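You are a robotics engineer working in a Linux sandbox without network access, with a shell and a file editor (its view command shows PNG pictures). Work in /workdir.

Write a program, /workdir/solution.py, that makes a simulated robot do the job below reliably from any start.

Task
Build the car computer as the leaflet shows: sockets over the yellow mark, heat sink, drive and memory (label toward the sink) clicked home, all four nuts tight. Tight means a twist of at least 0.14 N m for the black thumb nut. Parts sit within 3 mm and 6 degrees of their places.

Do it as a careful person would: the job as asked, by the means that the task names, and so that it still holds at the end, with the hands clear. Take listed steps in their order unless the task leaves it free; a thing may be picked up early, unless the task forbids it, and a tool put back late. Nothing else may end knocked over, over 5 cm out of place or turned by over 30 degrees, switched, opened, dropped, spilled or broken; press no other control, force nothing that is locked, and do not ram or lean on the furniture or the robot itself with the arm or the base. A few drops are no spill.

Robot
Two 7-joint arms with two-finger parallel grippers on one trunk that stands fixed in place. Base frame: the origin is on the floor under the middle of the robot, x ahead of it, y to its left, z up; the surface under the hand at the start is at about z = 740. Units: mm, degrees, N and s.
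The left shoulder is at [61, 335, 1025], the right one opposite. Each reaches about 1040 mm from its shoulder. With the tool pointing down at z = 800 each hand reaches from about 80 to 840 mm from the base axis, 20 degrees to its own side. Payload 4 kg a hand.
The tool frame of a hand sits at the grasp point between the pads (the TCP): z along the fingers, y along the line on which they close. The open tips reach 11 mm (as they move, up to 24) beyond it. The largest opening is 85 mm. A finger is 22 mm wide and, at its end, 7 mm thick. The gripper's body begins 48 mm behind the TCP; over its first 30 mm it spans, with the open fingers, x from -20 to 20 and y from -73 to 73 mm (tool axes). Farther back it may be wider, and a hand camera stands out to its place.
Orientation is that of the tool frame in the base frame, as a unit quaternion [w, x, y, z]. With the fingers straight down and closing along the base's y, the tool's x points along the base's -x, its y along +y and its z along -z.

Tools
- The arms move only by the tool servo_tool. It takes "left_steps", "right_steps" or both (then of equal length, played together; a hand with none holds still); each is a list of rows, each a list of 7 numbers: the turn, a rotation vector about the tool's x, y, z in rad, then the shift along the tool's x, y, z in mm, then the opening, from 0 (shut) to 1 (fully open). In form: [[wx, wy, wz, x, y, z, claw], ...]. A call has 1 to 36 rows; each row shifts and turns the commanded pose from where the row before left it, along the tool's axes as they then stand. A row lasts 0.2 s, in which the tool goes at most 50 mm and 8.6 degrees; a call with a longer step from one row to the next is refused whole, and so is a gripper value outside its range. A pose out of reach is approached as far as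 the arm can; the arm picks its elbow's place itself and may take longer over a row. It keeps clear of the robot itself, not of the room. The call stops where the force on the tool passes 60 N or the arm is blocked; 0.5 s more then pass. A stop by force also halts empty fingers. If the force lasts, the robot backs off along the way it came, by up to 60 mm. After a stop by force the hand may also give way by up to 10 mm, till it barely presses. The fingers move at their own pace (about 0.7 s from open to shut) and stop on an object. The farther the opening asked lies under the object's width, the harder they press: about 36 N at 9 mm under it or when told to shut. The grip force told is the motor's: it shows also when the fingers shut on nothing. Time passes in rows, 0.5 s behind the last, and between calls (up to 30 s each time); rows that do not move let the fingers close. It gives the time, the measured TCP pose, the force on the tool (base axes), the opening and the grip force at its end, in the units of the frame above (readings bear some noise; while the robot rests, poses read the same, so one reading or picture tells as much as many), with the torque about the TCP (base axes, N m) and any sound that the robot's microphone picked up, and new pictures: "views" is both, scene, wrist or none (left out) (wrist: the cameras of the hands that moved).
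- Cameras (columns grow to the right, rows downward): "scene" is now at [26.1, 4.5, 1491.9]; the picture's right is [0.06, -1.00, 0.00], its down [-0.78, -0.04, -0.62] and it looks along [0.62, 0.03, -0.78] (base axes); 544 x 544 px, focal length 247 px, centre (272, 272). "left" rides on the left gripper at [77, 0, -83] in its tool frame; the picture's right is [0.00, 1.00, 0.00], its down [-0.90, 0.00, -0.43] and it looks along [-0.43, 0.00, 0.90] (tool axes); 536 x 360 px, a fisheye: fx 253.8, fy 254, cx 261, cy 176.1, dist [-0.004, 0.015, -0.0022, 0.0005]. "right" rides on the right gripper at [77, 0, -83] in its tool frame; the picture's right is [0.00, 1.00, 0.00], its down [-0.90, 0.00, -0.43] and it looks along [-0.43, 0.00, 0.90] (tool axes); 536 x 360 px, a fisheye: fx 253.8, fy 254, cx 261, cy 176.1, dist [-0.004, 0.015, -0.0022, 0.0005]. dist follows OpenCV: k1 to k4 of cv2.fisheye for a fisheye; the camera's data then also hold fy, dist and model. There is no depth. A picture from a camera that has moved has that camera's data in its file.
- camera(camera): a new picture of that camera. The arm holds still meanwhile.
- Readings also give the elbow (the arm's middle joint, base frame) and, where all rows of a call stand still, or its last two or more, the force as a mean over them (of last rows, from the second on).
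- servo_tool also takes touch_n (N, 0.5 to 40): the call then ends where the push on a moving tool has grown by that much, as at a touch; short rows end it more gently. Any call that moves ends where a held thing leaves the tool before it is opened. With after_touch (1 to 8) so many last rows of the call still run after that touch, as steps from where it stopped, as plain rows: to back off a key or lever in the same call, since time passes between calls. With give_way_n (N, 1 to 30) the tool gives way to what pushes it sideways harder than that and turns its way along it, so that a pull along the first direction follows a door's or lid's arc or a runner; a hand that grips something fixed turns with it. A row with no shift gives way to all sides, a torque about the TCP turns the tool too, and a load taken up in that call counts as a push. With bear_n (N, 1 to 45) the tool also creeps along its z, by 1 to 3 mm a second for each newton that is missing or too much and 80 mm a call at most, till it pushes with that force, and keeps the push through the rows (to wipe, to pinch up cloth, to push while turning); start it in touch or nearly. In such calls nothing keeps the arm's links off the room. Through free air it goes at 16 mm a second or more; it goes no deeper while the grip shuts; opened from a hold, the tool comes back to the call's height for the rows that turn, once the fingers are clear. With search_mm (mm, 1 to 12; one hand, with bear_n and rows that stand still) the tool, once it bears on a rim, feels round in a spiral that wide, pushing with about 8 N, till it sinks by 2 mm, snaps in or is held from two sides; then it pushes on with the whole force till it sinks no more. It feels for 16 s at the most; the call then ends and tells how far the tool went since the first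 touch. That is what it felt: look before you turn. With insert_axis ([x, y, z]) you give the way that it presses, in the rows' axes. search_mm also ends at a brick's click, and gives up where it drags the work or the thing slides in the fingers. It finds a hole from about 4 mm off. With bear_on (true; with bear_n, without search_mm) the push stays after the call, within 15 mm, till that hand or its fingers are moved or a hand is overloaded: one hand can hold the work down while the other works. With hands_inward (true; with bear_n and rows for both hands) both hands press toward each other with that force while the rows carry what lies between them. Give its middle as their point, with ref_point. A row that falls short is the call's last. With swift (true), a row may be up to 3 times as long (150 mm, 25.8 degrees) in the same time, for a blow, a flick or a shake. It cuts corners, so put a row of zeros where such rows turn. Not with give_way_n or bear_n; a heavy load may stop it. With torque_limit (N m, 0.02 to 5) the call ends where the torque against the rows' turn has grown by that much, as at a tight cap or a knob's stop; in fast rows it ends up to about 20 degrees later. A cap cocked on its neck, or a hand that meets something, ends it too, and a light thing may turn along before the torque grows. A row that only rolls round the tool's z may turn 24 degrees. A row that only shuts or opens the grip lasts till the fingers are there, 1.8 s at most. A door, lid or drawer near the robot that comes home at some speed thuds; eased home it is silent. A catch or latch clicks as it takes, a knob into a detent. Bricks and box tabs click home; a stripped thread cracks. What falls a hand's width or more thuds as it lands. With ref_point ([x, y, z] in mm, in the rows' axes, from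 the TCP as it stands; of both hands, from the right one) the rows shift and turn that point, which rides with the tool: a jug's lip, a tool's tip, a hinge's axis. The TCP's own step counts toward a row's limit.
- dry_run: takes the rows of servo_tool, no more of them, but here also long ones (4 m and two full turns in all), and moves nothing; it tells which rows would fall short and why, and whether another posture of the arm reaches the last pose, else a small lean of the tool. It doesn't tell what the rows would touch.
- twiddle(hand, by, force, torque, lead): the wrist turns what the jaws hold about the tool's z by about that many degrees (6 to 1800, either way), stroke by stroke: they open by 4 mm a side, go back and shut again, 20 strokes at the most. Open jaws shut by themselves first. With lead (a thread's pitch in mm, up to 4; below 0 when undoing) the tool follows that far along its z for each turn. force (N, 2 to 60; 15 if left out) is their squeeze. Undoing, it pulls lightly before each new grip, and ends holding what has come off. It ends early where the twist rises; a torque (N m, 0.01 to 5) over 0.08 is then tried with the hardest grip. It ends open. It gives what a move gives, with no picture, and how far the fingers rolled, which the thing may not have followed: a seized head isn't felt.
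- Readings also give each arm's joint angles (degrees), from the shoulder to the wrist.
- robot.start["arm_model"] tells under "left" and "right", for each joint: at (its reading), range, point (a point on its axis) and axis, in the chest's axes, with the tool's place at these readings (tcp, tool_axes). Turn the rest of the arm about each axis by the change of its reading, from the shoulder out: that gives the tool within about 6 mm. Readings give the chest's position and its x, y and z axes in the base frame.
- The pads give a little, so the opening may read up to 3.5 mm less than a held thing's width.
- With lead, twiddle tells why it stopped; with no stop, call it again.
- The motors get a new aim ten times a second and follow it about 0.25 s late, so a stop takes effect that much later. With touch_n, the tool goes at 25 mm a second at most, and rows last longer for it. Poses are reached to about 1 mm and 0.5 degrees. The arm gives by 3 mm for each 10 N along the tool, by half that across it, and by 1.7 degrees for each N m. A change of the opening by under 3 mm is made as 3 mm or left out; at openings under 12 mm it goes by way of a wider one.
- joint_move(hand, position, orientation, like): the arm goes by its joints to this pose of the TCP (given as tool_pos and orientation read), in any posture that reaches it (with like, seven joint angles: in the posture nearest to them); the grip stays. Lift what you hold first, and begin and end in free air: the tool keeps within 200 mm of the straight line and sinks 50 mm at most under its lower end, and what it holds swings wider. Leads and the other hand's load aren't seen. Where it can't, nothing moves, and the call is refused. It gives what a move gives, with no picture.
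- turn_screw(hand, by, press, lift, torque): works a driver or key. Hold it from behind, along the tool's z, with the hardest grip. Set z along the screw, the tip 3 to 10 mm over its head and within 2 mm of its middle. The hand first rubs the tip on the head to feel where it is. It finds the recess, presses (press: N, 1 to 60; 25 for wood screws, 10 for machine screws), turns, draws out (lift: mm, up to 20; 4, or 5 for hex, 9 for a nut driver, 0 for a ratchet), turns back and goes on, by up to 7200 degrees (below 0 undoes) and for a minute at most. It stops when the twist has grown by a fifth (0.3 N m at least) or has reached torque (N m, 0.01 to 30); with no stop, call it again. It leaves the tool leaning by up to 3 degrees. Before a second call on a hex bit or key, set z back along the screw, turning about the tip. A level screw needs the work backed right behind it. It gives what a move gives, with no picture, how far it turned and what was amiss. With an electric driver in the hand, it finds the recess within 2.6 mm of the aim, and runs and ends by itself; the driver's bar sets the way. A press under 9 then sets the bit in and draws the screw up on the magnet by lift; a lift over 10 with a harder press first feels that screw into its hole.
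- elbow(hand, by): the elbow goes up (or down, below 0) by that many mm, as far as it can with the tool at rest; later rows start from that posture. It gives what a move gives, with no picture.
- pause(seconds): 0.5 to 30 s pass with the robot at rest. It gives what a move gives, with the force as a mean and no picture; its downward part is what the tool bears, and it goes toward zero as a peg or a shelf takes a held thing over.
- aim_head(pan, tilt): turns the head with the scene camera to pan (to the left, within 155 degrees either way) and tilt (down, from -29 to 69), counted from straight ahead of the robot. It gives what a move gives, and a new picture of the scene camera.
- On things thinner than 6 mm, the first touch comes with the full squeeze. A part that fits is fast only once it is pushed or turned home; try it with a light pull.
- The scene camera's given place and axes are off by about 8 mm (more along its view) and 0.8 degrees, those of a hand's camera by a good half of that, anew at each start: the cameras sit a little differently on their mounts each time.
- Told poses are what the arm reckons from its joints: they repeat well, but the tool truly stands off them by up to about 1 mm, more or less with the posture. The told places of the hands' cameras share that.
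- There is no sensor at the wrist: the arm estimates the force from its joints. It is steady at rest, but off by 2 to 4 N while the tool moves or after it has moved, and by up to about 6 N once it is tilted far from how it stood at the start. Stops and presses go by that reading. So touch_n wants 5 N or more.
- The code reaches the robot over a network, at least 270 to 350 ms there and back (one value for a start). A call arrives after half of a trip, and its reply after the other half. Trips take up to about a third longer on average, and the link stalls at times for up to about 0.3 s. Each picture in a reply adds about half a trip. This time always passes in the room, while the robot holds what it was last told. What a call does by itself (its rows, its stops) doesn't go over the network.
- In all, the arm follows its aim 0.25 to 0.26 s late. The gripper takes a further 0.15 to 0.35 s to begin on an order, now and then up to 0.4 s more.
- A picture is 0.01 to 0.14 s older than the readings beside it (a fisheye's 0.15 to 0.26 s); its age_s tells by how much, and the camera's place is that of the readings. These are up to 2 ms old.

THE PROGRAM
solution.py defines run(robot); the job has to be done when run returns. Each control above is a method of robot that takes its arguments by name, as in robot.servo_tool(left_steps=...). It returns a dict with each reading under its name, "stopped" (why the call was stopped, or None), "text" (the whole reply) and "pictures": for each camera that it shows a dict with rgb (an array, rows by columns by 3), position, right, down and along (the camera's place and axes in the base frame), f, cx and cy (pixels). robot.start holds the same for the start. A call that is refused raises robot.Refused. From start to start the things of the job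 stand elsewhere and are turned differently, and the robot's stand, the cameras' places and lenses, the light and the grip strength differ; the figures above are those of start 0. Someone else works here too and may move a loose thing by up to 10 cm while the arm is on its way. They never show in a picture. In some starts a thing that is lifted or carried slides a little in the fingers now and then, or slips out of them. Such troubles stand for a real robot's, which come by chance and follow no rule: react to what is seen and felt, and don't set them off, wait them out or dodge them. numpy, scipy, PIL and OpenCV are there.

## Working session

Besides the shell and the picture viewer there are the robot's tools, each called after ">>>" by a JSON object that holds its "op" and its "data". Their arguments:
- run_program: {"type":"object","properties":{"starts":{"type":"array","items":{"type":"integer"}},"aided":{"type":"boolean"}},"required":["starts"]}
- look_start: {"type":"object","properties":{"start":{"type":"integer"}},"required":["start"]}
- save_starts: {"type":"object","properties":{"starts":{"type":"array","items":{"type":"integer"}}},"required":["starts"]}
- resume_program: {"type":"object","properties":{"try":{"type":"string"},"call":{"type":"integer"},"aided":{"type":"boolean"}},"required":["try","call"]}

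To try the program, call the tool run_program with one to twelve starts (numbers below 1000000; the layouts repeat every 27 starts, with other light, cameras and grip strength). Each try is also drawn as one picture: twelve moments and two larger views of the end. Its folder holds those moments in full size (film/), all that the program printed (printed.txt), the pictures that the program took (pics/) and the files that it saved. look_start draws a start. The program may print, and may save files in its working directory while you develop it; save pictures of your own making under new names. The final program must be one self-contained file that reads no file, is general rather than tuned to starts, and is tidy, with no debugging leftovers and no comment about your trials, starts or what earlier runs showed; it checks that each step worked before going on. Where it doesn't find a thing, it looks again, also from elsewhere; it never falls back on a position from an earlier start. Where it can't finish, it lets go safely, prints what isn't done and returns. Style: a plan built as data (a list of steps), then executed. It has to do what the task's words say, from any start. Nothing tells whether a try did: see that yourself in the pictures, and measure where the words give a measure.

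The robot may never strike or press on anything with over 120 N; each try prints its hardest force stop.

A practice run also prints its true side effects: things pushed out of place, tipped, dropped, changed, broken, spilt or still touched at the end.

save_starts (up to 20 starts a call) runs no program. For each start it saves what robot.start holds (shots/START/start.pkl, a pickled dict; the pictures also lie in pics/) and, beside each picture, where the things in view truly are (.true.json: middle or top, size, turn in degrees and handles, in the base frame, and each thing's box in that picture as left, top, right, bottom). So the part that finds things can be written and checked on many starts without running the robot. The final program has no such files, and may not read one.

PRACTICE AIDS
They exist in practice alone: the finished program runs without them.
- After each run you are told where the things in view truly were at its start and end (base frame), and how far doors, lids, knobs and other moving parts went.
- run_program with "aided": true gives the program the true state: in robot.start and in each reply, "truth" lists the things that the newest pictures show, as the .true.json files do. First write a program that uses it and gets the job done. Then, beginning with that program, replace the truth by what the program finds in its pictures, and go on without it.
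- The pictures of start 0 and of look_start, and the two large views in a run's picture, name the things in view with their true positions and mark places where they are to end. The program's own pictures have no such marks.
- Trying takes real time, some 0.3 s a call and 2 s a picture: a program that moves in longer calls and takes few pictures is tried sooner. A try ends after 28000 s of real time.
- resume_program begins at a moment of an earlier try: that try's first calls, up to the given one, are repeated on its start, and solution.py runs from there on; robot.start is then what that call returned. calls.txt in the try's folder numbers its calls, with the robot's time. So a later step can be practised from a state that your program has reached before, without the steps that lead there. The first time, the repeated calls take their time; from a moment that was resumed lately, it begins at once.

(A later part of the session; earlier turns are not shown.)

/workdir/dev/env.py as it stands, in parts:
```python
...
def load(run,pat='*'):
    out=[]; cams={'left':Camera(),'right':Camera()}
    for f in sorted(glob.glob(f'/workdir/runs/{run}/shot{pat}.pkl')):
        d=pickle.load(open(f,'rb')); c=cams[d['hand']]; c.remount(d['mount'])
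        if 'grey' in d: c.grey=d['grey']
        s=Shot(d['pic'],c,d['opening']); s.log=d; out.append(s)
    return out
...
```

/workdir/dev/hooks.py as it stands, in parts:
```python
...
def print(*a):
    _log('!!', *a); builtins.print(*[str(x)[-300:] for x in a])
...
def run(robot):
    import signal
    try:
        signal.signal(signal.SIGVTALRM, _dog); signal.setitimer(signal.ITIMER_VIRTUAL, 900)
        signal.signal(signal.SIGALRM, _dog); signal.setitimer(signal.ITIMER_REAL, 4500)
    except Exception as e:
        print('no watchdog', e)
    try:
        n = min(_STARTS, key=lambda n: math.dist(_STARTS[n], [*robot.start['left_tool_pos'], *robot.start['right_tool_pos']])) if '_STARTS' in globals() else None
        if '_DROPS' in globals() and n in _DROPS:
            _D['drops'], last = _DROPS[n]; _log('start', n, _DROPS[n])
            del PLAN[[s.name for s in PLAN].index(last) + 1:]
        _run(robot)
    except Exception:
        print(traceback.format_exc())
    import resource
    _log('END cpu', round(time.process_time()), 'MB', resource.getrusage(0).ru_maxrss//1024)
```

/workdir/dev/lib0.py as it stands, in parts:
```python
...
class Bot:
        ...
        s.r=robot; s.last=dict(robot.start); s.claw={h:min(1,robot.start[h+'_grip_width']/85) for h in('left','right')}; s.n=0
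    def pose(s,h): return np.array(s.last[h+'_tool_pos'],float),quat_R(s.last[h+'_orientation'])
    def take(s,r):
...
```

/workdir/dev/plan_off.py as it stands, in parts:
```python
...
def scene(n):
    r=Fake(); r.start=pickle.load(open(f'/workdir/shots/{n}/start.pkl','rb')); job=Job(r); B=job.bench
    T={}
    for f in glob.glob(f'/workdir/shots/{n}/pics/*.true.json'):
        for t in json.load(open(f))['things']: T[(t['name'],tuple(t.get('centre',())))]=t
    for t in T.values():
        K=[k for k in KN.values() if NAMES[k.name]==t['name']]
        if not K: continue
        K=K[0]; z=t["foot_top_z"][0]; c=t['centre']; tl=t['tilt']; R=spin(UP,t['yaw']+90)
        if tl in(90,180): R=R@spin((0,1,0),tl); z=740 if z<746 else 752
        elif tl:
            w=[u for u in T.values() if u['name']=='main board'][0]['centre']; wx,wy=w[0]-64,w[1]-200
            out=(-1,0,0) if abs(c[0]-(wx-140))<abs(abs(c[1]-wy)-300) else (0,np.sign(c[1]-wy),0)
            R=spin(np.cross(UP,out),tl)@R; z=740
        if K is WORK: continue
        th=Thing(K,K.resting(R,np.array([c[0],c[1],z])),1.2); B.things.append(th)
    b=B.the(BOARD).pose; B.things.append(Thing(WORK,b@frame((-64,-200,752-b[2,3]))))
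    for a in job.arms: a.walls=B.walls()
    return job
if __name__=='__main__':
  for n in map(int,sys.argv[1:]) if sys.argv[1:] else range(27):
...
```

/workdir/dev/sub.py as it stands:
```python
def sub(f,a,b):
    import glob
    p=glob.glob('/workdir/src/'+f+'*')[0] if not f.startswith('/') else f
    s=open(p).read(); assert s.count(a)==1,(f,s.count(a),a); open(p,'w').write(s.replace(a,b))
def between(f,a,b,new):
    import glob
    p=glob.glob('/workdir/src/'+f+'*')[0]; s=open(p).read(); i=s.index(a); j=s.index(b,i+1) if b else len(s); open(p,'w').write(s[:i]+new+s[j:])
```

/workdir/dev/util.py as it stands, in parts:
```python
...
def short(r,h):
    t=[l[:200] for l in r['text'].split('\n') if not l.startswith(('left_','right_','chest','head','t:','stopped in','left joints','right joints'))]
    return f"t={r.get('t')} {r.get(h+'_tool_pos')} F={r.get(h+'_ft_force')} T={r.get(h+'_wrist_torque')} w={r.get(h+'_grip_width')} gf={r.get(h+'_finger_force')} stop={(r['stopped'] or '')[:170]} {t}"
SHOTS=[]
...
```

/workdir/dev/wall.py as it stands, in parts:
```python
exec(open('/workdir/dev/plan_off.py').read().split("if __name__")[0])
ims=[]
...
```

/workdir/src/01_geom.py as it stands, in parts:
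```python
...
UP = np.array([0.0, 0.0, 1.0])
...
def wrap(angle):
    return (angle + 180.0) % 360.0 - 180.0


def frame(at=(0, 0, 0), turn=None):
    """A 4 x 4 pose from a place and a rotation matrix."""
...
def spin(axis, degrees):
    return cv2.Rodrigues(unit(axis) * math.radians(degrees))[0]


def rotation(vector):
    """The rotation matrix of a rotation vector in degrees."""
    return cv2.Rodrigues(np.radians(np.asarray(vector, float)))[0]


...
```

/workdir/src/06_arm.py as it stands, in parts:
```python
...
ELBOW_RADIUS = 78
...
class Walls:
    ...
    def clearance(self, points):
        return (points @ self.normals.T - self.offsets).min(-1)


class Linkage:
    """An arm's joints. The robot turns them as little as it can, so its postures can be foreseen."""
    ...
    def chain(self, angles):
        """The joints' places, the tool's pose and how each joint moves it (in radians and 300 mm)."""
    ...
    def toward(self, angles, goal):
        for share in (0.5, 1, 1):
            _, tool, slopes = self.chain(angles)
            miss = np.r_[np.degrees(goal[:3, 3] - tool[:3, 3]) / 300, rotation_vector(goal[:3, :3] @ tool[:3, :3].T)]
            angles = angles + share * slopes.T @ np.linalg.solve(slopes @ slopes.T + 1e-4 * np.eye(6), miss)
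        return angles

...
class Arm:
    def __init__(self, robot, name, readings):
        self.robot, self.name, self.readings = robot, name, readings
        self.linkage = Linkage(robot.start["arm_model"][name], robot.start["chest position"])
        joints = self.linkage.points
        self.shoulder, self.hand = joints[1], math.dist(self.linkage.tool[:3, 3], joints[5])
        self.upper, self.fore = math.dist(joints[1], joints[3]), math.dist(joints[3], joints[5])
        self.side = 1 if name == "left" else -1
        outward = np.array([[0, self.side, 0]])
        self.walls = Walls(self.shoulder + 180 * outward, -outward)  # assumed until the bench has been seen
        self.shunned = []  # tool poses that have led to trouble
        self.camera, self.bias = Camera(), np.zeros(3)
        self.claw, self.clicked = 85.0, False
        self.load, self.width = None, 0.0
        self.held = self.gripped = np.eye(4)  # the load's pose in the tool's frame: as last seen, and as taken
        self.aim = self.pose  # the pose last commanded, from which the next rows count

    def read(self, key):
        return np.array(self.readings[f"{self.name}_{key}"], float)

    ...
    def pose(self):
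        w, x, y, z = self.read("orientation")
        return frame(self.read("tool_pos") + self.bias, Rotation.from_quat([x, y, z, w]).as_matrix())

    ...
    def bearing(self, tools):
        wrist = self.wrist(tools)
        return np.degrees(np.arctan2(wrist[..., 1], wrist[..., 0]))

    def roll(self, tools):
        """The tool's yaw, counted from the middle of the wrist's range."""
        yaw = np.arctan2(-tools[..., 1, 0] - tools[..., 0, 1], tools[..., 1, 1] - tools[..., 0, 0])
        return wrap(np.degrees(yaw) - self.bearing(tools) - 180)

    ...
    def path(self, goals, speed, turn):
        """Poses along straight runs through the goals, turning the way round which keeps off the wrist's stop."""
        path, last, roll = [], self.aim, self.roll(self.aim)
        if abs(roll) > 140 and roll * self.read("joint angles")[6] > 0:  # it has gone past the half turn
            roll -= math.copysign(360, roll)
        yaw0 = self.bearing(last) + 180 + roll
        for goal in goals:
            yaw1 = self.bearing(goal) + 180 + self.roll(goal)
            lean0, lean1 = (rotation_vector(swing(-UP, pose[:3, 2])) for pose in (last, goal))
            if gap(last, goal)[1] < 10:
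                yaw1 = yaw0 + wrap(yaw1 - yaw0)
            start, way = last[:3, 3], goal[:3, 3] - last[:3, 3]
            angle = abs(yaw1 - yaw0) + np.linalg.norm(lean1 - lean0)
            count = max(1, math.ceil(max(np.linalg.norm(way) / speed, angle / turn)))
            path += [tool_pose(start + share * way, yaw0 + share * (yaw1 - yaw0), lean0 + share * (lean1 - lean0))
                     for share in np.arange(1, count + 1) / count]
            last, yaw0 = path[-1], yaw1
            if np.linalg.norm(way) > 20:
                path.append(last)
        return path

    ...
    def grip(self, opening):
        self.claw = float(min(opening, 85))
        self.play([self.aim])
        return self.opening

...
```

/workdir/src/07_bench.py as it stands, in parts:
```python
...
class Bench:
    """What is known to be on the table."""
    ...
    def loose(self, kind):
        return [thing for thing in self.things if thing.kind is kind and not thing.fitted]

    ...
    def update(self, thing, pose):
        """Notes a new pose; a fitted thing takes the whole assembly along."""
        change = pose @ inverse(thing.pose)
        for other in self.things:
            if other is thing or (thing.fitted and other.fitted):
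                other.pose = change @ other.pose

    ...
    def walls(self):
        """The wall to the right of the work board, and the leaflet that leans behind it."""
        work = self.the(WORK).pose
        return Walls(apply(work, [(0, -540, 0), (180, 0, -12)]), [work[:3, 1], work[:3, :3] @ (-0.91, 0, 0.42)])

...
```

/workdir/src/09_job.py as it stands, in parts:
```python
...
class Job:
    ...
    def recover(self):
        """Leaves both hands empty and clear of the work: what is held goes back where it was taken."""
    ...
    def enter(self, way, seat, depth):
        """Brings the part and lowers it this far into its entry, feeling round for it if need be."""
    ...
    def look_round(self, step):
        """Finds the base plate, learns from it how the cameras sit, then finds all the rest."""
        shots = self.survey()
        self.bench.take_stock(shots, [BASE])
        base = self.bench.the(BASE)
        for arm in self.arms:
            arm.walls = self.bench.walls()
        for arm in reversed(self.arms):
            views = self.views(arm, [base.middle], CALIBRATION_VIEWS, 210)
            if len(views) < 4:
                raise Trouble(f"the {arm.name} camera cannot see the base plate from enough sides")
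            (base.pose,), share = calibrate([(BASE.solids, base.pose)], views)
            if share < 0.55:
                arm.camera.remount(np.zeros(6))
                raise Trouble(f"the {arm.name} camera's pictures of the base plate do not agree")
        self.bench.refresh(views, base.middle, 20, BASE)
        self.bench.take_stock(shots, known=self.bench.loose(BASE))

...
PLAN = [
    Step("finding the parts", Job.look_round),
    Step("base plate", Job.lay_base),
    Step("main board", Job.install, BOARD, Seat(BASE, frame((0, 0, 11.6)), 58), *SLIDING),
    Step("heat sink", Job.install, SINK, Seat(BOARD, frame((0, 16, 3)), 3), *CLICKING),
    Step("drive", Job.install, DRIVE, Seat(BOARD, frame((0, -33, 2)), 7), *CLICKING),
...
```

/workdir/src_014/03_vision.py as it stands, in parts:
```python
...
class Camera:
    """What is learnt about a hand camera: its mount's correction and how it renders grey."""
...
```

```bash
cd /workdir; cat src/02_shapes.py src/04_parts.py
```

```text
# ---------------------------------------------------------------- shapes

# How the log of (red, green, blue) changes on stepping onto a thing of each colour.
TINTS = {
    "dark": (-0.33, -0.33, -0.33), "light": (0.33, 0.33, 0.33), "green": (-0.8, 1.0, -0.2),
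    "brass": (0.5, 0.5, -1.0), "red": (1.0, -0.6, -0.4), "blue": (-1.0, 0.0, 0.8),
    "dark blue": (-0.9, -0.1, 0.4),
    "not green": (0.8, -1.0, 0.2), "any": (0.0, 0.0, 0.0),
}


def steps_along(length, pitch=2.0):
    count = max(3, min(24, int(length / pitch)))
    return (np.arange(count) + 0.5) / count


class Box:
    """A block between two corners. With no height it is a rectangular mark on a top face."""

    def __init__(self, low, high, tint=None):
        self.low, self.high, self.tint = np.array(low, float), np.array(high, float), tint

    def outline(self, eye):
        """Points, tangents and inward directions of the outline as seen from eye."""
        bounds, middle, found = (self.low, self.high), (self.low + self.high) / 2, []
        faces = (eye < self.low, eye > self.high)
        if self.low[2] == self.high[2] and not faces[1][2]:
            return found
        for k in range(3):
            i, j, length = (k + 1) % 3, (k + 2) % 3, self.high[k] - self.low[k]
            for a, b in ((0, 0), (0, 1), (1, 0), (1, 1)):
                front_i = faces[a][i] and (self.low[2] < self.high[2] or i == 2)
                front_j = faces[b][j] and (self.low[2] < self.high[2] or j == 2)
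                if length < 2.5 or front_i == front_j:
                    continue
                share = steps_along(length)
                points = np.tile(middle, (len(share), 1))
                points[:, i], points[:, j] = bounds[a][i], bounds[b][j]
                points[:, k] = self.low[k] + 0.6 + share * (length - 1.2)
                inward = middle - points
                inward[:, k] = 0
                found.append((points, np.tile(np.eye(3)[k], (len(share), 1)), unit(inward)))
        return found

    def blocks(self, eye, points, margin):
        """Whether the block, grown by margin, lies between eye and each point."""
        ray = points - eye
        ray[np.abs(ray) < 1e-9] = 1e-9
        a, b = (self.low - margin - eye) / ray, (self.high + margin - eye) / ray
        enter, leave = np.minimum(a, b).max(1), np.maximum(a, b).min(1)
        return (enter < leave) & (enter < 1) & (leave > 0) & (self.high[2] > self.low[2])

    def corners(self):
        return np.array([(x, y, z) for x in (self.low[0], self.high[0])
                         for y in (self.low[1], self.high[1]) for z in (self.low[2], self.high[2])])

    def skeleton(self):
        """Points along all edges."""
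        corners = self.corners()
        return np.concatenate([np.linspace(corners[a], corners[a | bit], 2 + int(math.dist(*corners[[a, a | bit]]) / 4))
                               for a in range(8) for bit in (1, 2, 4) if not a & bit])

    def distance(self, points):
        beyond = np.maximum(self.low - points, points - self.high)
        return np.linalg.norm(np.maximum(beyond, 0), axis=1) + np.minimum(beyond.max(1), 0)


class Rod:
    """An upright cylinder. With no height it is a round mark or a hole's rim on a top face."""

    def __init__(self, x, y, radius, z0, z1, tint=None):
        self.middle, self.radius, self.z0, self.z1, self.tint = np.array([x, y], float), radius, z0, z1, tint

    def ring(self, z, count):
        angle = np.arange(count) * 2 * math.pi / count
        outward = np.c_[np.cos(angle), np.sin(angle), np.zeros(count)]
        return np.r_[self.middle, z] + self.radius * outward, outward

    def outline(self, eye):
        found, centre = [], np.r_[self.middle, (self.z0 + self.z1) / 2]
        for z, cap_seen in ((self.z1, eye[2] > self.z1), (self.z0, eye[2] < self.z0)):
            points, outward = self.ring(z, 32 if self.radius > 5 else 20)
            if self.z0 == self.z1:
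                return [(points, np.cross(UP, outward), -outward)] if cap_seen else []
            keep = (((eye - points) * outward).sum(1) > 0) != cap_seen
            found.append((points[keep], np.cross(UP, outward[keep]), unit(centre - points[keep])))
        away = eye[:2] - self.middle
        if np.hypot(*away) > 1.5 * self.radius and self.z1 - self.z0 > 3:
            half = math.acos(self.radius / np.hypot(*away))
            z = self.z0 + steps_along(self.z1 - self.z0) * (self.z1 - self.z0)
            for angle in (math.atan2(away[1], away[0]) + half, math.atan2(away[1], away[0]) - half):
                outward = np.tile([math.cos(angle), math.sin(angle), 0.0], (len(z), 1))
                points = np.c_[np.tile(self.middle, (len(z), 1)), z] + self.radius * outward
                found.append((points, np.tile(UP, (len(z), 1)), -outward))
        return found

    def blocks(self, eye, points, margin):
        ray, start = points - eye, eye[:2] - self.middle
        ray[np.abs(ray) < 1e-9] = 1e-9
        a, b = (ray[:, :2] ** 2).sum(1), ray[:, :2] @ start
        square = b * b - a * (start @ start - (self.radius + margin) ** 2)
        root = np.sqrt(np.maximum(square, 0))
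        low, high = (self.z0 - margin - eye[2]) / ray[:, 2], (self.z1 + margin - eye[2]) / ray[:, 2]
        enter = np.maximum((-b - root) / a, np.minimum(low, high))
        leave = np.minimum((-b + root) / a, np.maximum(low, high))
        return (square > 0) & (enter < leave) & (enter < 1) & (leave > 0) & (self.z1 > self.z0)

    def corners(self):
        return np.r_[self.ring(self.z0, 16)[0], self.ring(self.z1, 16)[0]]

    def skeleton(self):
        count = 2 + int((self.z1 - self.z0) / max(self.radius, 5))
        return np.concatenate([self.ring(z, 16 if self.radius > 3 else 4)[0]
                               for z in np.linspace(self.z0, self.z1, count)])

    def distance(self, points):
        beyond = np.c_[np.hypot(*(points[:, :2] - self.middle).T) - self.radius,
                       np.maximum(self.z0 - points[:, 2], points[:, 2] - self.z1)]
        return np.linalg.norm(np.maximum(beyond, 0), axis=1) + np.minimum(beyond.max(1), 0)


def hidden(solids, pose, eye, points, margin):
    """Which points the solids at this pose hide from the eye (all in the base frame)."""
    back = inverse(pose)
    eye, points = apply(back, eye), apply(back, points)
    blocked = np.zeros(len(points), bool)
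    for solid in solids:
        blocked |= solid.blocks(eye, points, margin)
    return blocked


def corners_of(solids):
    return np.concatenate([solid.corners() for solid in solids])


def tip_reach(opening):
    """How far the finger tips reach beyond the TCP at this opening."""
    return math.sqrt(57.15 ** 2 - (opening / 2 - 5.4) ** 2) - 32.7


def finger_solids(opening):
    """The gripper's body, links and pads in its tool frame."""
    half, tip = opening / 2, tip_reach(opening)
    solids = [Box((-20, -48, -80), (20, 48, -48))]
    for side in (1, -1):
        for width, inner, outer, z0, z1 in ((11, half, half + 7.5, tip - 38, tip),
                                            (8, half + 5, half + 14, tip - 38, tip - 12),
                                            (14, half + 1, half + 32, tip - 58, tip - 36),
                                            (20, min(half, 14), max(half + 31, 62), -80, tip - 52)):
            y0, y1 = sorted((side * inner, side * outer))
            solids.append(Box((-width, y0, z0), (width, y1, z1)))
    return solids


class Body:
    """Solids together with points along their edges, for distances between bodies."""

    def __init__(self, solids):
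        self.solids, self.points = solids, np.concatenate([solid.skeleton() for solid in solids])
        self.corners, self.bounds = corners_of(solids), Box(self.points.min(0), self.points.max(0))

    def distance(self, points):
        return np.min([solid.distance(points) for solid in self.solids], axis=0)

    def nearest(self, points, most):
        """The least distance of the points, or `most` if that is less."""
        points = points[self.bounds.distance(points) < most]
        return min(most, self.distance(points).min()) if len(points) else most

    def apart(self, other, offset, most):
        """The distance to another body whose pose in this one's frame is offset."""
        most = self.nearest(apply(offset, other.points), most)
        return other.nearest(apply(inverse(offset), self.points), most)


@functools.lru_cache(maxsize=None)
def hand_body(opening):
    """The fingers with the wrist and the camera."""
    return Body([*finger_solids(opening), Rod(0, 0, 46, -320, -78), Box((40, -48, -112), (101, 48, -76))])


# ---------------------------------------------------------------- the kit

TABLE = 740.0
FINGERS_DOWN = np.diag([-1.0, 1.0, -1.0])


def inside(solids, count, shell=0.0):
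    """Evenly scattered points in the solids or, with shell, in a layer that far round them."""
    corners = corners_of(solids)
    points = np.random.default_rng(1).uniform(corners.min(0) - 2 * shell, corners.max(0) + 2 * shell, (20000, 3))
    depth = np.min([solid.distance(points) for solid in solids], axis=0)
    return points[(depth > shell) & (depth < 2 * shell) if shell else depth <= 0][:count]


def turns(tilts, yaws=(0,), ways=(0, 90, 180, 270)):
    """Rotations by each yaw, then over by each tilt about the level axis at each heading."""
    return [spin(spin(UP, way)[:, 0], tilt) @ spin(UP, yaw)
            for tilt in tilts for way in (ways if tilt % 180 else (0,)) for yaw in yaws]


def spun(rotations, step, tilts=(0,), span=360):
    """The rotations, tipped to four sides by each tilt, then turned about the vertical in steps."""
    return [spin(UP, yaw) @ tip @ turn for turn in rotations for tip in turns(tilts) for yaw in range(0, span, step)]


def rolled(*tilts):
    return turns(tilts, ways=[0])


class Grasp:
    """A tool pose in a part's frame whose pads, closing across `width`, pinch the point `at`.

    The tips reach `bite` beyond that point or, where `floor` is given, down to that height.
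    `dip` is how much lower the hand is sent so that the tips surely touch the ground.
    """

    def __init__(self, at, width, yaw, pitch, floor=None, bite=None, aside=0.0, cost=0.0, dip=0.0):
        turn = spin(UP, yaw) @ FINGERS_DOWN @ spin((0, 1, 0), pitch)
        if floor is not None:
            bite = (at[2] - floor - 11 * abs(turn[2, 0])) / -turn[2, 2]
        self.pose = frame(at + turn @ (aside, 0, bite - tip_reach(width)), turn)
        self.pinch = frame(at, turn)
        self.width, self.cost, self.dip = width, cost, dip


def top_grasps(at, width, yaws, pitches, floors, asides=(0,)):
    """Grasps from above; the upright, central one down to the first floor is liked best."""
    return [Grasp(at, width, yaw, pitch, floor, None, aside, abs(pitch) + 2 * abs(floor - floors[0]) + abs(aside))
            for yaw in yaws for pitch in sorted({*pitches, *np.negative(pitches)})
            for floor in floors for aside in asides]


def tipping_grasps(at, width, pitches, bites, yaws=(90,)):
    """Slanting grasps across a part's x, for turning it over."""
    return [Grasp(at, width, yaw, sign * pitch, bite=bite, aside=aside, cost=4 * (bites[0] - bite) + abs(aside))
            for yaw in yaws for pitch in pitches for sign in (1, -1) for bite in bites for aside in (0, 3, -3)]


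def edge_grasps(thickness, width, height, dip):
    """Grasps across y for a part that lies on its face: one corner of each pad reaches down to the ground."""
    return [Grasp((sign * facing * (0.4 - thickness / 2), 0, height), width, 90 - 90 * facing, sign * pitch,
                  bite=0, aside=11 * -sign, cost=5, dip=dip)
            for facing in (1, -1) for sign in (1, -1) for pitch in (28, 36, 45, 54, 62, 89)]


# Where a part goes: the kind of thing it goes on, its pose there, and how far above that it starts to go in.
Seat = namedtuple("Seat", "on pose entry")


class Kind(Body):
    """A sort of thing: its shape, where it shows which colour, how it may rest and be grasped.

    patches: (solid, colour, weight) with the main colour first. twins: the moves that leave it the same.
    rests: the rotations it usually has; tumbles: further ones after a fall; sides: those it may be laid down in.
    tipping: further grasps, only for putting it down again. holder: the only seat in which it stands upright.
    """

    def __init__(self, name, solids, patches, rests, tumbles=(), sides=(), grasps=(), tipping=(),
                 twins=(np.eye(4),), count=1, holder=None):
        super().__init__(solids)
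        self.name, self.count, self.twins, self.holder = name, count, np.array(twins), holder
        self.grasps, self.tipping, self.sides = grasps, tipping, sides
        main = patches[0][0].corners()
        self.middle = main.mean(0)
        self.size = np.linalg.norm(main - self.middle, axis=1).max()
        self.marks = patches[1:]
        self.patches = [(inside([solid], 48), colour, weight) for solid, colour, weight in patches]
        self.shell = inside([patches[0][0]], 2000, 3 + self.size / 60)
        self.feet = np.r_[corners_of(solids[:2]), self.patches[0][0]]
        self.rests = [self.resting(turn, np.array([0, 0, -holder.entry if holder else 0])) for turn in rests]
        self.tumbles = [self.resting(turn, np.zeros(3)) for turn in tumbles]

    def resting(self, turn, spot):
        """The pose with this rotation whose middle is over the spot and whose lowest point is at its height."""
        return frame(spot - np.r_[(turn @ self.middle)[:2], (self.points @ turn[2]).min()], turn)


def spins(step):
    return [flat(0, 0, 0, yaw) for yaw in range(0, 360, step)]


# Plates and board: origin amid the holes on the top face, sockets and yellow mark toward -x.
STUDS = [(44.0, 54.0), (44.0, -54.0), (-44.0, 54.0), (-44.0, -54.0)]
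ALL_ROUND, UPRIGHT, ON_FACES = range(0, 360, 10), rolled(0), turns([90], ways=[90, 270])
ON_SIDES = turns([90], (0, 180), [0])

WORK = Kind("work board",
            [Box((-140, -300, -12), (140, 300, -0.1)), Box((-140, -300, 0), (140, 300, 0), "any"),
             Box((-50, 205, 0), (-30, 285, 6)), Box((-110, 225, 0), (-90, 265, 7.3)),
             Box((11, 136, 0), (119, 264, 10)), Box((7, -270, 0), (123, -130, 10)),
             *[Rod(-35, -125 - 45 * k, 2, 0, 12, "brass") for k in range(4)]],
            [(Box((-140, -300, -2), (140, 300, 2)), "grey", 1)],
            turns([0], range(-30, 31, 2)))
BASE = Kind("base plate",
            [Box((-68, -80, -6), (68, 80, 0), "dark"), Box((-67, -14.5, 0), (-55.6, 36, 0), "brass"),
             *[Rod(x, y, 4.8, 0, 10) for x, y in STUDS], *[Rod(x, y, 4.8, 10, 10, "brass") for x, y in STUDS],
             *[Rod(x, y, 2.1, 10, 68, "any") for x, y in STUDS]],
            [(Box((-68, -80, -2), (68, 80, 2)), "slate", 1), (Box((-66, -13, -1), (-57, 35, 1)), "brass", 0.5)],
            turns([0, 7], ALL_ROUND),
            grasps=[grasp for x, y in STUDS for yaw in (90, -90)
                    for grasp in top_grasps((x, y, 34), 4, [heading((x, y)) + yaw], [0, 15], [16, 24])])
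BOARD = Kind("main board",
             [Box((-54, -64, -1.6), (54, 64, 0)), Box((-54.1, -64.1, 0), (54.1, 64.1, 0), "green"),
              *[Rod(x, y, 2.9, 0, 0, "not green") for x, y in STUDS],
              Box((-23, -7, 0), (23, 39, 6), "dark"), Box((36, -37, 0), (44, 37, 7.5), "light"),
              Box((-4.9, -43.9, 0), (4.9, -22.1, 9), "red"), Box((-54.7, -6, 0), (-36.3, 28, 16.3), "any")],
             [(Box((-54, -64, -2), (54, 64, 2)), "green", 1.2), (Box((-4, -43, 2), (4, -23, 8)), "red", 0.4)],
             spun(UPRIGHT, 10), spun(UPRIGHT, 10, [8, 20, 35]),
             grasps=top_grasps((0, 16, 4), 46, [0, 180], [0, 6, 12, 18], [1.3]))
PLATE = Kind("top plate",
             [Box((-57.6, -70, -3), (57.6, 70, 0), "any"), Box((-23.9, -23.9, 0), (23.9, 23.9, 13), "dark"),
              *[Rod(x, y, 2.4, 0, 0, "dark") for x, y in STUDS]],
             [(Box((-24, -24, 0), (24, 24, 13)), "dark", 1.2)],
             spun(UPRIGHT, 10, span=180), spun(UPRIGHT, 10, [8, 20, 35], 180),
             grasps=top_grasps((0, 0, 8), 49, [0, 90, 180, 270], [0, 8, 16, 24], [2]), twins=spins(180))

# Small parts: origin amid the lower end. Card and drive are thin along x, the card's label toward -x.
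SINK = Kind("heat sink",
            [Box((-19.9, -19.9, 0), (19.9, 19.9, 26), "dark blue")],
            [(Box((-20, -20, 0), (20, 20, 26)), "blue", 1)],
            turns([0, 17, 33], range(0, 90, 15)), spun(rolled(90), 15, [0, 17], 180), ON_SIDES,
            top_grasps((0, 0, 18), 40, [90, 270], [0, 12], [8, 13]),
            [*tipping_grasps((0, 0, 17), 40, [15, 30, 45, 60], [7, 3]),
             *tipping_grasps((0, 0, 9), 40, [120, 135, 150], [7, 3])], spins(90))
CARD = Kind("memory card",
            [Box((-0.5, -33.8, 0), (0.5, 33.8, 30), "dark blue"), Box((-1.6, -31, 8), (1.6, 31, 26)),
             Box((-1.9, -23.1, 11.2), (-1.62, 23.1, 24.2), "light")],
            [(Box((-1.5, -34, 6), (1.5, 34, 30)), "dark", 1.5)],
            spun(UPRIGHT, 10), spun(ON_FACES, 10, [0, 17]), ON_FACES,
            top_grasps((0, 0, 23), 3, [90, 270], [0, 12], [18]), edge_grasps(3.2, 67.6, 22, 1.5),
            holder=Seat(WORK, frame((-40, 245, 1)), 5))
DRIVE = Kind("flash drive",
             [Box((-3.8, -12.2, 7), (3.8, 12.2, 35), "red"), Box((-2.2, -6, 0), (2.2, 6, 7)),
              *[Box((x, -10, 14.2), (x + 0.28, 10, 30.2), "light") for x in (-4.1, 3.82)]],
             [(Box((-4, -12, 7), (4, 12, 35)), "red", 1.3)],
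             turns([0], range(-90, 90, 10)), spun(ON_FACES[:1], 12, [0, 20]) + spun(rolled(90), 12), ON_FACES,
             top_grasps((0, 0, 27), 8, [90, 270], [0, 12], [19]),
             edge_grasps(7.6, 24.4, 22, 0) + tipping_grasps((0, 0, 26), 8, [30, 45, 60], [4, 0], (90, 270)),
             holder=Seat(WORK, frame((-100, 245, 1)), 6.3))
SPACER = Kind("spacer",
              [Rod(0, 0, 5.9, 0, 45, "brass"), Rod(0, 0, 2.6, 45, 45, "dark")],
              [(Rod(0, 0, 5, 0, 45), "brass", 1)],
              UPRIGHT + spun(rolled(90), 12, span=180) + spun(rolled(72), 30), spun(rolled(80, 55), 20), ON_SIDES,
              top_grasps((0, 0, 36), 12, [90], [0, 15], [27, 33], [0, 4, -4]),
              tipping_grasps((0, 0, 35), 12, [30, 45, 60, 75, 90], [4, 2, 1, 0, -1]),
              [twin @ flip for twin in spins(15) for flip in (np.eye(4), frame((0, 0, 45), spin((1, 0, 0), 180)))], 4)
NUT = Kind("thumb nut",
           [Rod(0, 0, 10.8, 4.5, 15, "dark"), Rod(0, 0, 5.9, 0, 4.5, "brass"), Rod(0, 0, 2.6, 15, 15, "dark")],
           [(Rod(0, 0, 10.5, 4.5, 15), "dark", 1), (Rod(0, 0, 5.5, 0, 4), "brass", 0.2)],
           rolled(0, 180) + spun(rolled(90), 30) + spun(rolled(40, 140), 45), spun(rolled(20, 65, 115, 160), 45),
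           ON_SIDES, top_grasps((0, 0, 10), 22, [90], [0], [4, 7], [0, 4, -4]),
           [*tipping_grasps((0, 0, 10), 22, range(15, 91, 15), [6, 4, 3, 2, 1]),
            *tipping_grasps((0, 0, 6.5), 22, range(105, 180, 15), [6, 4, 3, 2, 1])], spins(10), 4)
```

```bash
cd /workdir; python3 dev/sub.py 2>/dev/null; cat dev/sub.py; cat > dev/kin_off.py <<'EOF'
"""Runs the whole plan on a kinematic stand-in: reports elbow-wall room and joint-limit margins."""
exec(open('/workdir/dev/plan_off.py').read().split("if __name__")[0])
class Kin:
    class Refused(Exception): pass
    def __init__(s,n):
        s.start=pickle.load(open(f'/workdir/shots/{n}/start.pkl','rb'))
        s.L={h:Linkage(s.start['arm_model'][h],s.start['chest position']) for h in('left','right')}
        s.q={h:np.array(s.start[h+'_joint angles'],float) for h in s.L}
        s.cmd={h:s.L[h].chain(s.q[h])[1] for h in s.L}; s.w={h:85. for h in s.L}; s.want=None
        s.start=dict(s.start); s.start.update(s.reply()); s.minroom=999; s.minlim=999; s.rows=0; s.swings=0; s.ev=[]; s.tag=''; s.lowel=9999; s.worst=''
    def reply(s,stopped=None,text=''):
        r=dict(stopped=stopped,text=text)
        for h in s.L:
            P,T,_=s.L[h].chain(s.q[h]); x,y,z,w=Rotation.from_matrix(T[:3,:3]).as_quat()
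            r.update({h+'_tool_pos':T[:3,3].tolist(),h+'_orientation':[w,x,y,z],h+'_joint angles':s.q[h].tolist(),h+'_grip_width':s.w[h],h+'_ft_force':[0,0,0],h+'_elbow':P[3].tolist()})
        return r
    def check(s,h):
        P=s.L[h].chain(s.q[h])[0]; room=s.walls.clearance(P[3])-ELBOW_RADIUS
        if room<s.minroom: s.minroom=room; s.worst=s.tag
        s.lowel=min(s.lowel,P[3][2])
        lim=(s.L[h].limits-abs(s.q[h]))
        if lim.min()<1 and (not s.ev or s.ev[-1]!=(s.tag,h[0],int(lim.argmin())+1)): s.ev.append((s.tag,h[0],int(lim.argmin())+1))
        s.minlim=min(s.minlim,lim.min())
    def servo_tool(s,left_steps=None,right_steps=None,**o):
        h='left' if left_steps else 'right'
        for r in left_steps or right_steps:
            assert np.linalg.norm(r[3:6])<=50 and np.degrees(np.linalg.norm(r[:3]))<=8.6,r
            s.cmd[h]=s.cmd[h]@frame(r[3:6],rotation(np.degrees(r[:3]))); s.rows+=1
            s.q[h]=s.L[h].toward(s.q[h],s.cmd[h]); s.check(h); s.w[h]=max(r[6]*85,s.want or 0) if r[6]==0 else r[6]*85
        return s.reply(text='heard: snap' if 'bear_n' in o else '')
    def joint_move(s,hand,like,**k):
        s.q[hand]=np.array(like); s.check(hand); s.swings+=1; s.cmd[hand]=s.L[hand].chain(s.q[hand])[1]; return s.reply()
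    def twiddle(s,hand,**k):
        s.q[hand]=s.q[hand].copy(); s.q[hand][6]=s.rng.choice([172,-172,100,20]); s.cmd[hand]=s.L[hand].chain(s.q[hand])[1]; s.w[hand]=30
        return s.reply('torque','fingers rolled: 10')
def trial(n,verbose=False):
    truth=scene(n).bench; r=Kin(n); r.walls=truth.walls(); r.rng=np.random.default_rng(n); job=Job(r); out=[]
    Arm.look=lambda a: 'shot'; Camera.balance=lambda *a: None
    Job.measure=lambda *a,**k: True; Job.check_hold=lambda *a: None
    Bench.height_in=lambda *a: 0.
    def stock(b,*a,**k): b.things=truth.things
    Bench.take_stock=stock
    Bench.refresh=lambda b,shots,c,rad,kind: b.loose(kind)
    missed=[]; v=job.view
    def view(arm,*a):
        try: return v(arm,*a)
        except Blocked as e: missed.append(r.tag[:7]+':'+str(e)[4:5]+str(e)[-5:]); raise
    job.view=view
    p=job.pick
    def pick(way): r.want=way.grasp.width; p(way)
    job.pick=pick
    globals()['calibrate']=lambda things,shots: ([things[0][1]],1.)
    def press(a,force,**o):
        a.clicked=True
    Arm.press=press
    Job.set_on=lambda j,way,seat: (j.enter(way,seat,2),setattr(way.arm,'load',None),way.arm.grip(31))
    for st in PLAN:
        r.tag=st.name
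        for job.attempt in range(3):
            try: 
                if job.attempt: job.sits=lambda *a: False
                job.attempt=0; st.action(job,st); break
            except Trouble as e: out.append(f'{st.name}: {e}'); job.recover()
        job.__dict__.pop('sits',None)
    print(n,f'room {r.minroom:.0f} ({r.worst}) lim {r.minlim:.0f} lowest elbow {r.lowel:.0f} rows {r.rows} swings {r.swings}',r.ev[:4],'missed',missed,out,flush=True)
if __name__=='__main__':
    for n in map(int,sys.argv[1:]) if sys.argv[1:] else range(27): trial(n)
EOF
python3 - <<'EOF'
exec(open('/workdir/dev/plan_off.py').read().split("if __name__")[0])
job=scene(7)
for a in job.arms:
    q=a.read('joint angles'); print(a.name,q,a.roll(a.pose))
    for k in range(1,20):
        p=frame(a.pose[:3,3],spin(UP,-10*k)@a.pose[:3,:3]); q=a.linkage.toward(q,p)
        if k%6==0: print(round(float(a.roll(p))),q.round())
EOF
nproc; free -g
```

```text
def sub(f,a,b):
    import glob
    p=glob.glob('/workdir/src/'+f+'*')[0] if not f.startswith('/') else f
    s=open(p).read(); assert s.count(a)==1,(f,s.count(a),a); open(p,'w').write(s.replace(a,b))
def between(f,a,b,new):
    import glob
    p=glob.glob('/workdir/src/'+f+'*')[0]; s=open(p).read(); i=s.index(a); j=s.index(b,i+1) if b else len(s); open(p,'w').write(s[:i]+new+s[j:])
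left [-11.5  30.3 -49.4  76.6  22.7  83.1 143.5] -161.93902924104384
138 [-17.  36. -64.  76.  32.  87. 196.]
78 [-21.  43. -79.  76.  42.  93. 248.]
18 [-21.  51. -92.  76.  52. 100. 300.]
right [-26.4  28.2 -57.4  88.3  24.2  76.7 146.5] 168.5489787508622
108 [-18.  23. -42.  89.  16.  74.  94.]
49 [ -9.  21. -28.  89.  10.  73.  39.]
-11 [ -1.  19. -16.  89.   5.  73. -16.]
2
               total        used        free      shared  buff/cache   available
Mem:               3           0           3           0           0           3
Swap:              0           0           0
```

```bash
cd /workdir; python3 - <<'EOF'
exec(open('dev/sub.py').read())
sub('06','roll * self.read("joint angles")[6] > 0:','roll * self.read("joint angles")[6] < 0:')
EOF
time python3 dev/kin_off.py 7 8 0 15
```

```text
7 room 62 (finding the parts) lim -267 lowest elbow 1150 rows 1605 swings 4 [('finding the parts', 'l', 7), ('main board', 'l', 7), ('heat sink', 'l', 7), ('drive', 'l', 7)] missed ['finding:l wall', 'finding:l wall', 'finding:l wall', 'finding:l wall', 'finding:l wall', 'finding:l wall', 'finding:l wall', 'finding:l wall', 'finding:l wall'] []
8 room 38 (nut 4) lim -265 lowest elbow 1137 rows 1727 swings 10 [('finding the parts', 'l', 7), ('main board', 'l', 7), ('heat sink', 'l', 7), ('drive', 'l', 7)] missed ['finding:l wall', 'finding:l wall', 'finding:l wall', 'finding:l wall', 'finding:l wall', 'finding:l wall', 'finding:l wall', 'finding:l wall', 'finding:l wall', 'finding:l wall', 'finding:l wall', 'finding:l wall'] []
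0 room 28 (finding the parts) lim -272 lowest elbow 1094 rows 1602 swings 6 [('finding the parts', 'l', 7), ('main board', 'l', 7), ('heat sink', 'l', 7), ('drive', 'l', 7)] missed ['finding:l wall', 'finding:l wall', 'finding:l wall', 'finding:l wall', 'finding:l wall', 'finding:l wall', 'finding:l wall', 'finding:l wall', 'finding:l wall', 'finding:l wall', 'finding:l wall', 'finding:l wall'] []
15 room 42 (nut 2) lim -265 lowest elbow 1122 rows 1749 swings 4 [('finding the parts', 'l', 7), ('main board', 'l', 7), ('heat sink', 'l', 7), ('drive', 'l', 7)] missed ['finding:l wall', 'finding:l wall', 'finding:l wall', 'finding:l wall', 'finding:l wall', 'finding:l wall', 'finding:l wall', 'finding:l wall', 'finding:l wall'] []
real	0m35.725s
user	0m35.595s
sys	0m0.178s
```

```bash
cd /workdir; python3 - <<'EOF'
exec(open('dev/sub.py').read())
sub('06','roll * self.read("joint angles")[6] < 0:','roll * self.side * self.read("joint angles")[6] > 0:')
EOF
(python3 dev/kin_off.py $(seq 0 2 26) > /tmp/a.txt & python3 dev/kin_off.py $(seq 1 2 25) > /tmp/b.txt; wait); sort -n /tmp/a.txt /tmp/b.txt | cut -c1-330
```

```text
0 room 28 (finding the parts) lim 3 lowest elbow 1185 rows 1674 swings 2 [] missed [] []
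1 room 150 (spacer 2) lim 3 lowest elbow 1169 rows 2109 swings 4 [] missed [] []
2 room 46 (finding the parts) lim 2 lowest elbow 1207 rows 1737 swings 6 [] missed [] []
3 room 58 (finding the parts) lim -2 lowest elbow 1179 rows 1877 swings 17 [('spacer 4', 'r', 7)] missed [] []
4 room 61 (nut 4) lim 16 lowest elbow 1136 rows 2001 swings 3 [] missed [] []
5 room 37 (nut 3) lim 1 lowest elbow 1182 rows 1958 swings 11 [] missed [] []
6 room 47 (finding the parts) lim 2 lowest elbow 1204 rows 1755 swings 4 [] missed [] []
7 room 62 (finding the parts) lim 19 lowest elbow 1197 rows 1653 swings 1 [] missed [] []
8 room 46 (nut 2) lim -26 lowest elbow 1184 rows 1790 swings 7 [('nut 4', 'r', 7)] missed [] []
9 room 24 (spacer 4) lim 2 lowest elbow 1201 rows 1814 swings 9 [] missed [] []
10 room 35 (nut 4) lim -26 lowest elbow 1180 rows 1983 swings 17 [('nut 4', 'r', 7)] missed [] []
11 room 72 (nut 4) lim 2 lowest elbow 1172 rows 1758 swings 4 [] missed [] []
12 room 49 (finding the parts) lim 3 lowest elbow 1186 rows 1637 swings 3 [] missed [] []
13 room 62 (finding the parts) lim 6 lowest elbow 1182 rows 1794 swings 3 [] missed [] []
14 room 93 (nut 3) lim 3 lowest elbow 1184 rows 1854 swings 3 [] missed [] []
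15 room 39 (nut 2) lim 17 lowest elbow 1202 rows 1795 swings 1 [] missed [] []
16 room 62 (nut 1) lim 3 lowest elbow 1177 rows 1651 swings 1 [] missed [] []
17 room 59 (spacer 2) lim 1 lowest elbow 1167 rows 1875 swings 2 [] missed [] []
18 room 41 (spacer 2) lim 2 lowest elbow 1191 rows 1778 swings 4 [] missed [] []
19 room 27 (nut 2) lim 3 lowest elbow 1179 rows 1787 swings 4 [] missed [] []
20 room 37 (nut 4) lim -5 lowest elbow 1224 rows 1928 swings 8 [('nut 4', 'r', 7)] missed [] []
21 room 52 (spacer 4) lim 2 lowest elbow 1220 rows 1891 swings 7 [] missed [] []
22 room 81 (spacer 4) lim 2 lowest elbow 1176 rows 1835 swings 2 [] missed [] []
23 room 82 (nut 1) lim 2 lowest elbow 1161 rows 2121 swings 5 [] missed [] []
24 room 26 (nut 3) lim 3 lowest elbow 1199 rows 1683 swings 5 [] missed [] []
25 room 159 (nut 4) lim 3 lowest elbow 1145 rows 2033 swings 5 [] missed [] []
26 room 102 (nut 2) lim 2 lowest elbow 1176 rows 1925 swings 4 [] missed [] []
```

```bash
cd /workdir; python3 - <<'EOF'
exec(open('dev/sub.py').read())
between('06','        path, last, roll = [], self.aim, self.roll(self.aim)','        for goal in goals:','''        path, last, twist = [], self.aim, -self.side * self.read("joint angles")[6]
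        yaw0 = self.bearing(last) + 180 + twist + wrap(self.roll(last) - twist)
''')
EOF
(python3 dev/kin_off.py 8 10 > /tmp/a.txt & python3 dev/kin_off.py 3 20 > /tmp/b.txt; wait); sort -n /tmp/a.txt /tmp/b.txt | cut -c1-330
```

```text
3 room 58 (finding the parts) lim -2 lowest elbow 1179 rows 1877 swings 17 [('spacer 4', 'r', 7)] missed [] []
8 room 46 (nut 2) lim -26 lowest elbow 1184 rows 1790 swings 7 [('nut 4', 'r', 7)] missed [] []
10 room 35 (nut 4) lim -26 lowest elbow 1180 rows 1983 swings 17 [('nut 4', 'r', 7)] missed [] []
20 room 37 (nut 4) lim -5 lowest elbow 1224 rows 1928 swings 8 [('nut 4', 'r', 7)] missed [] []
```

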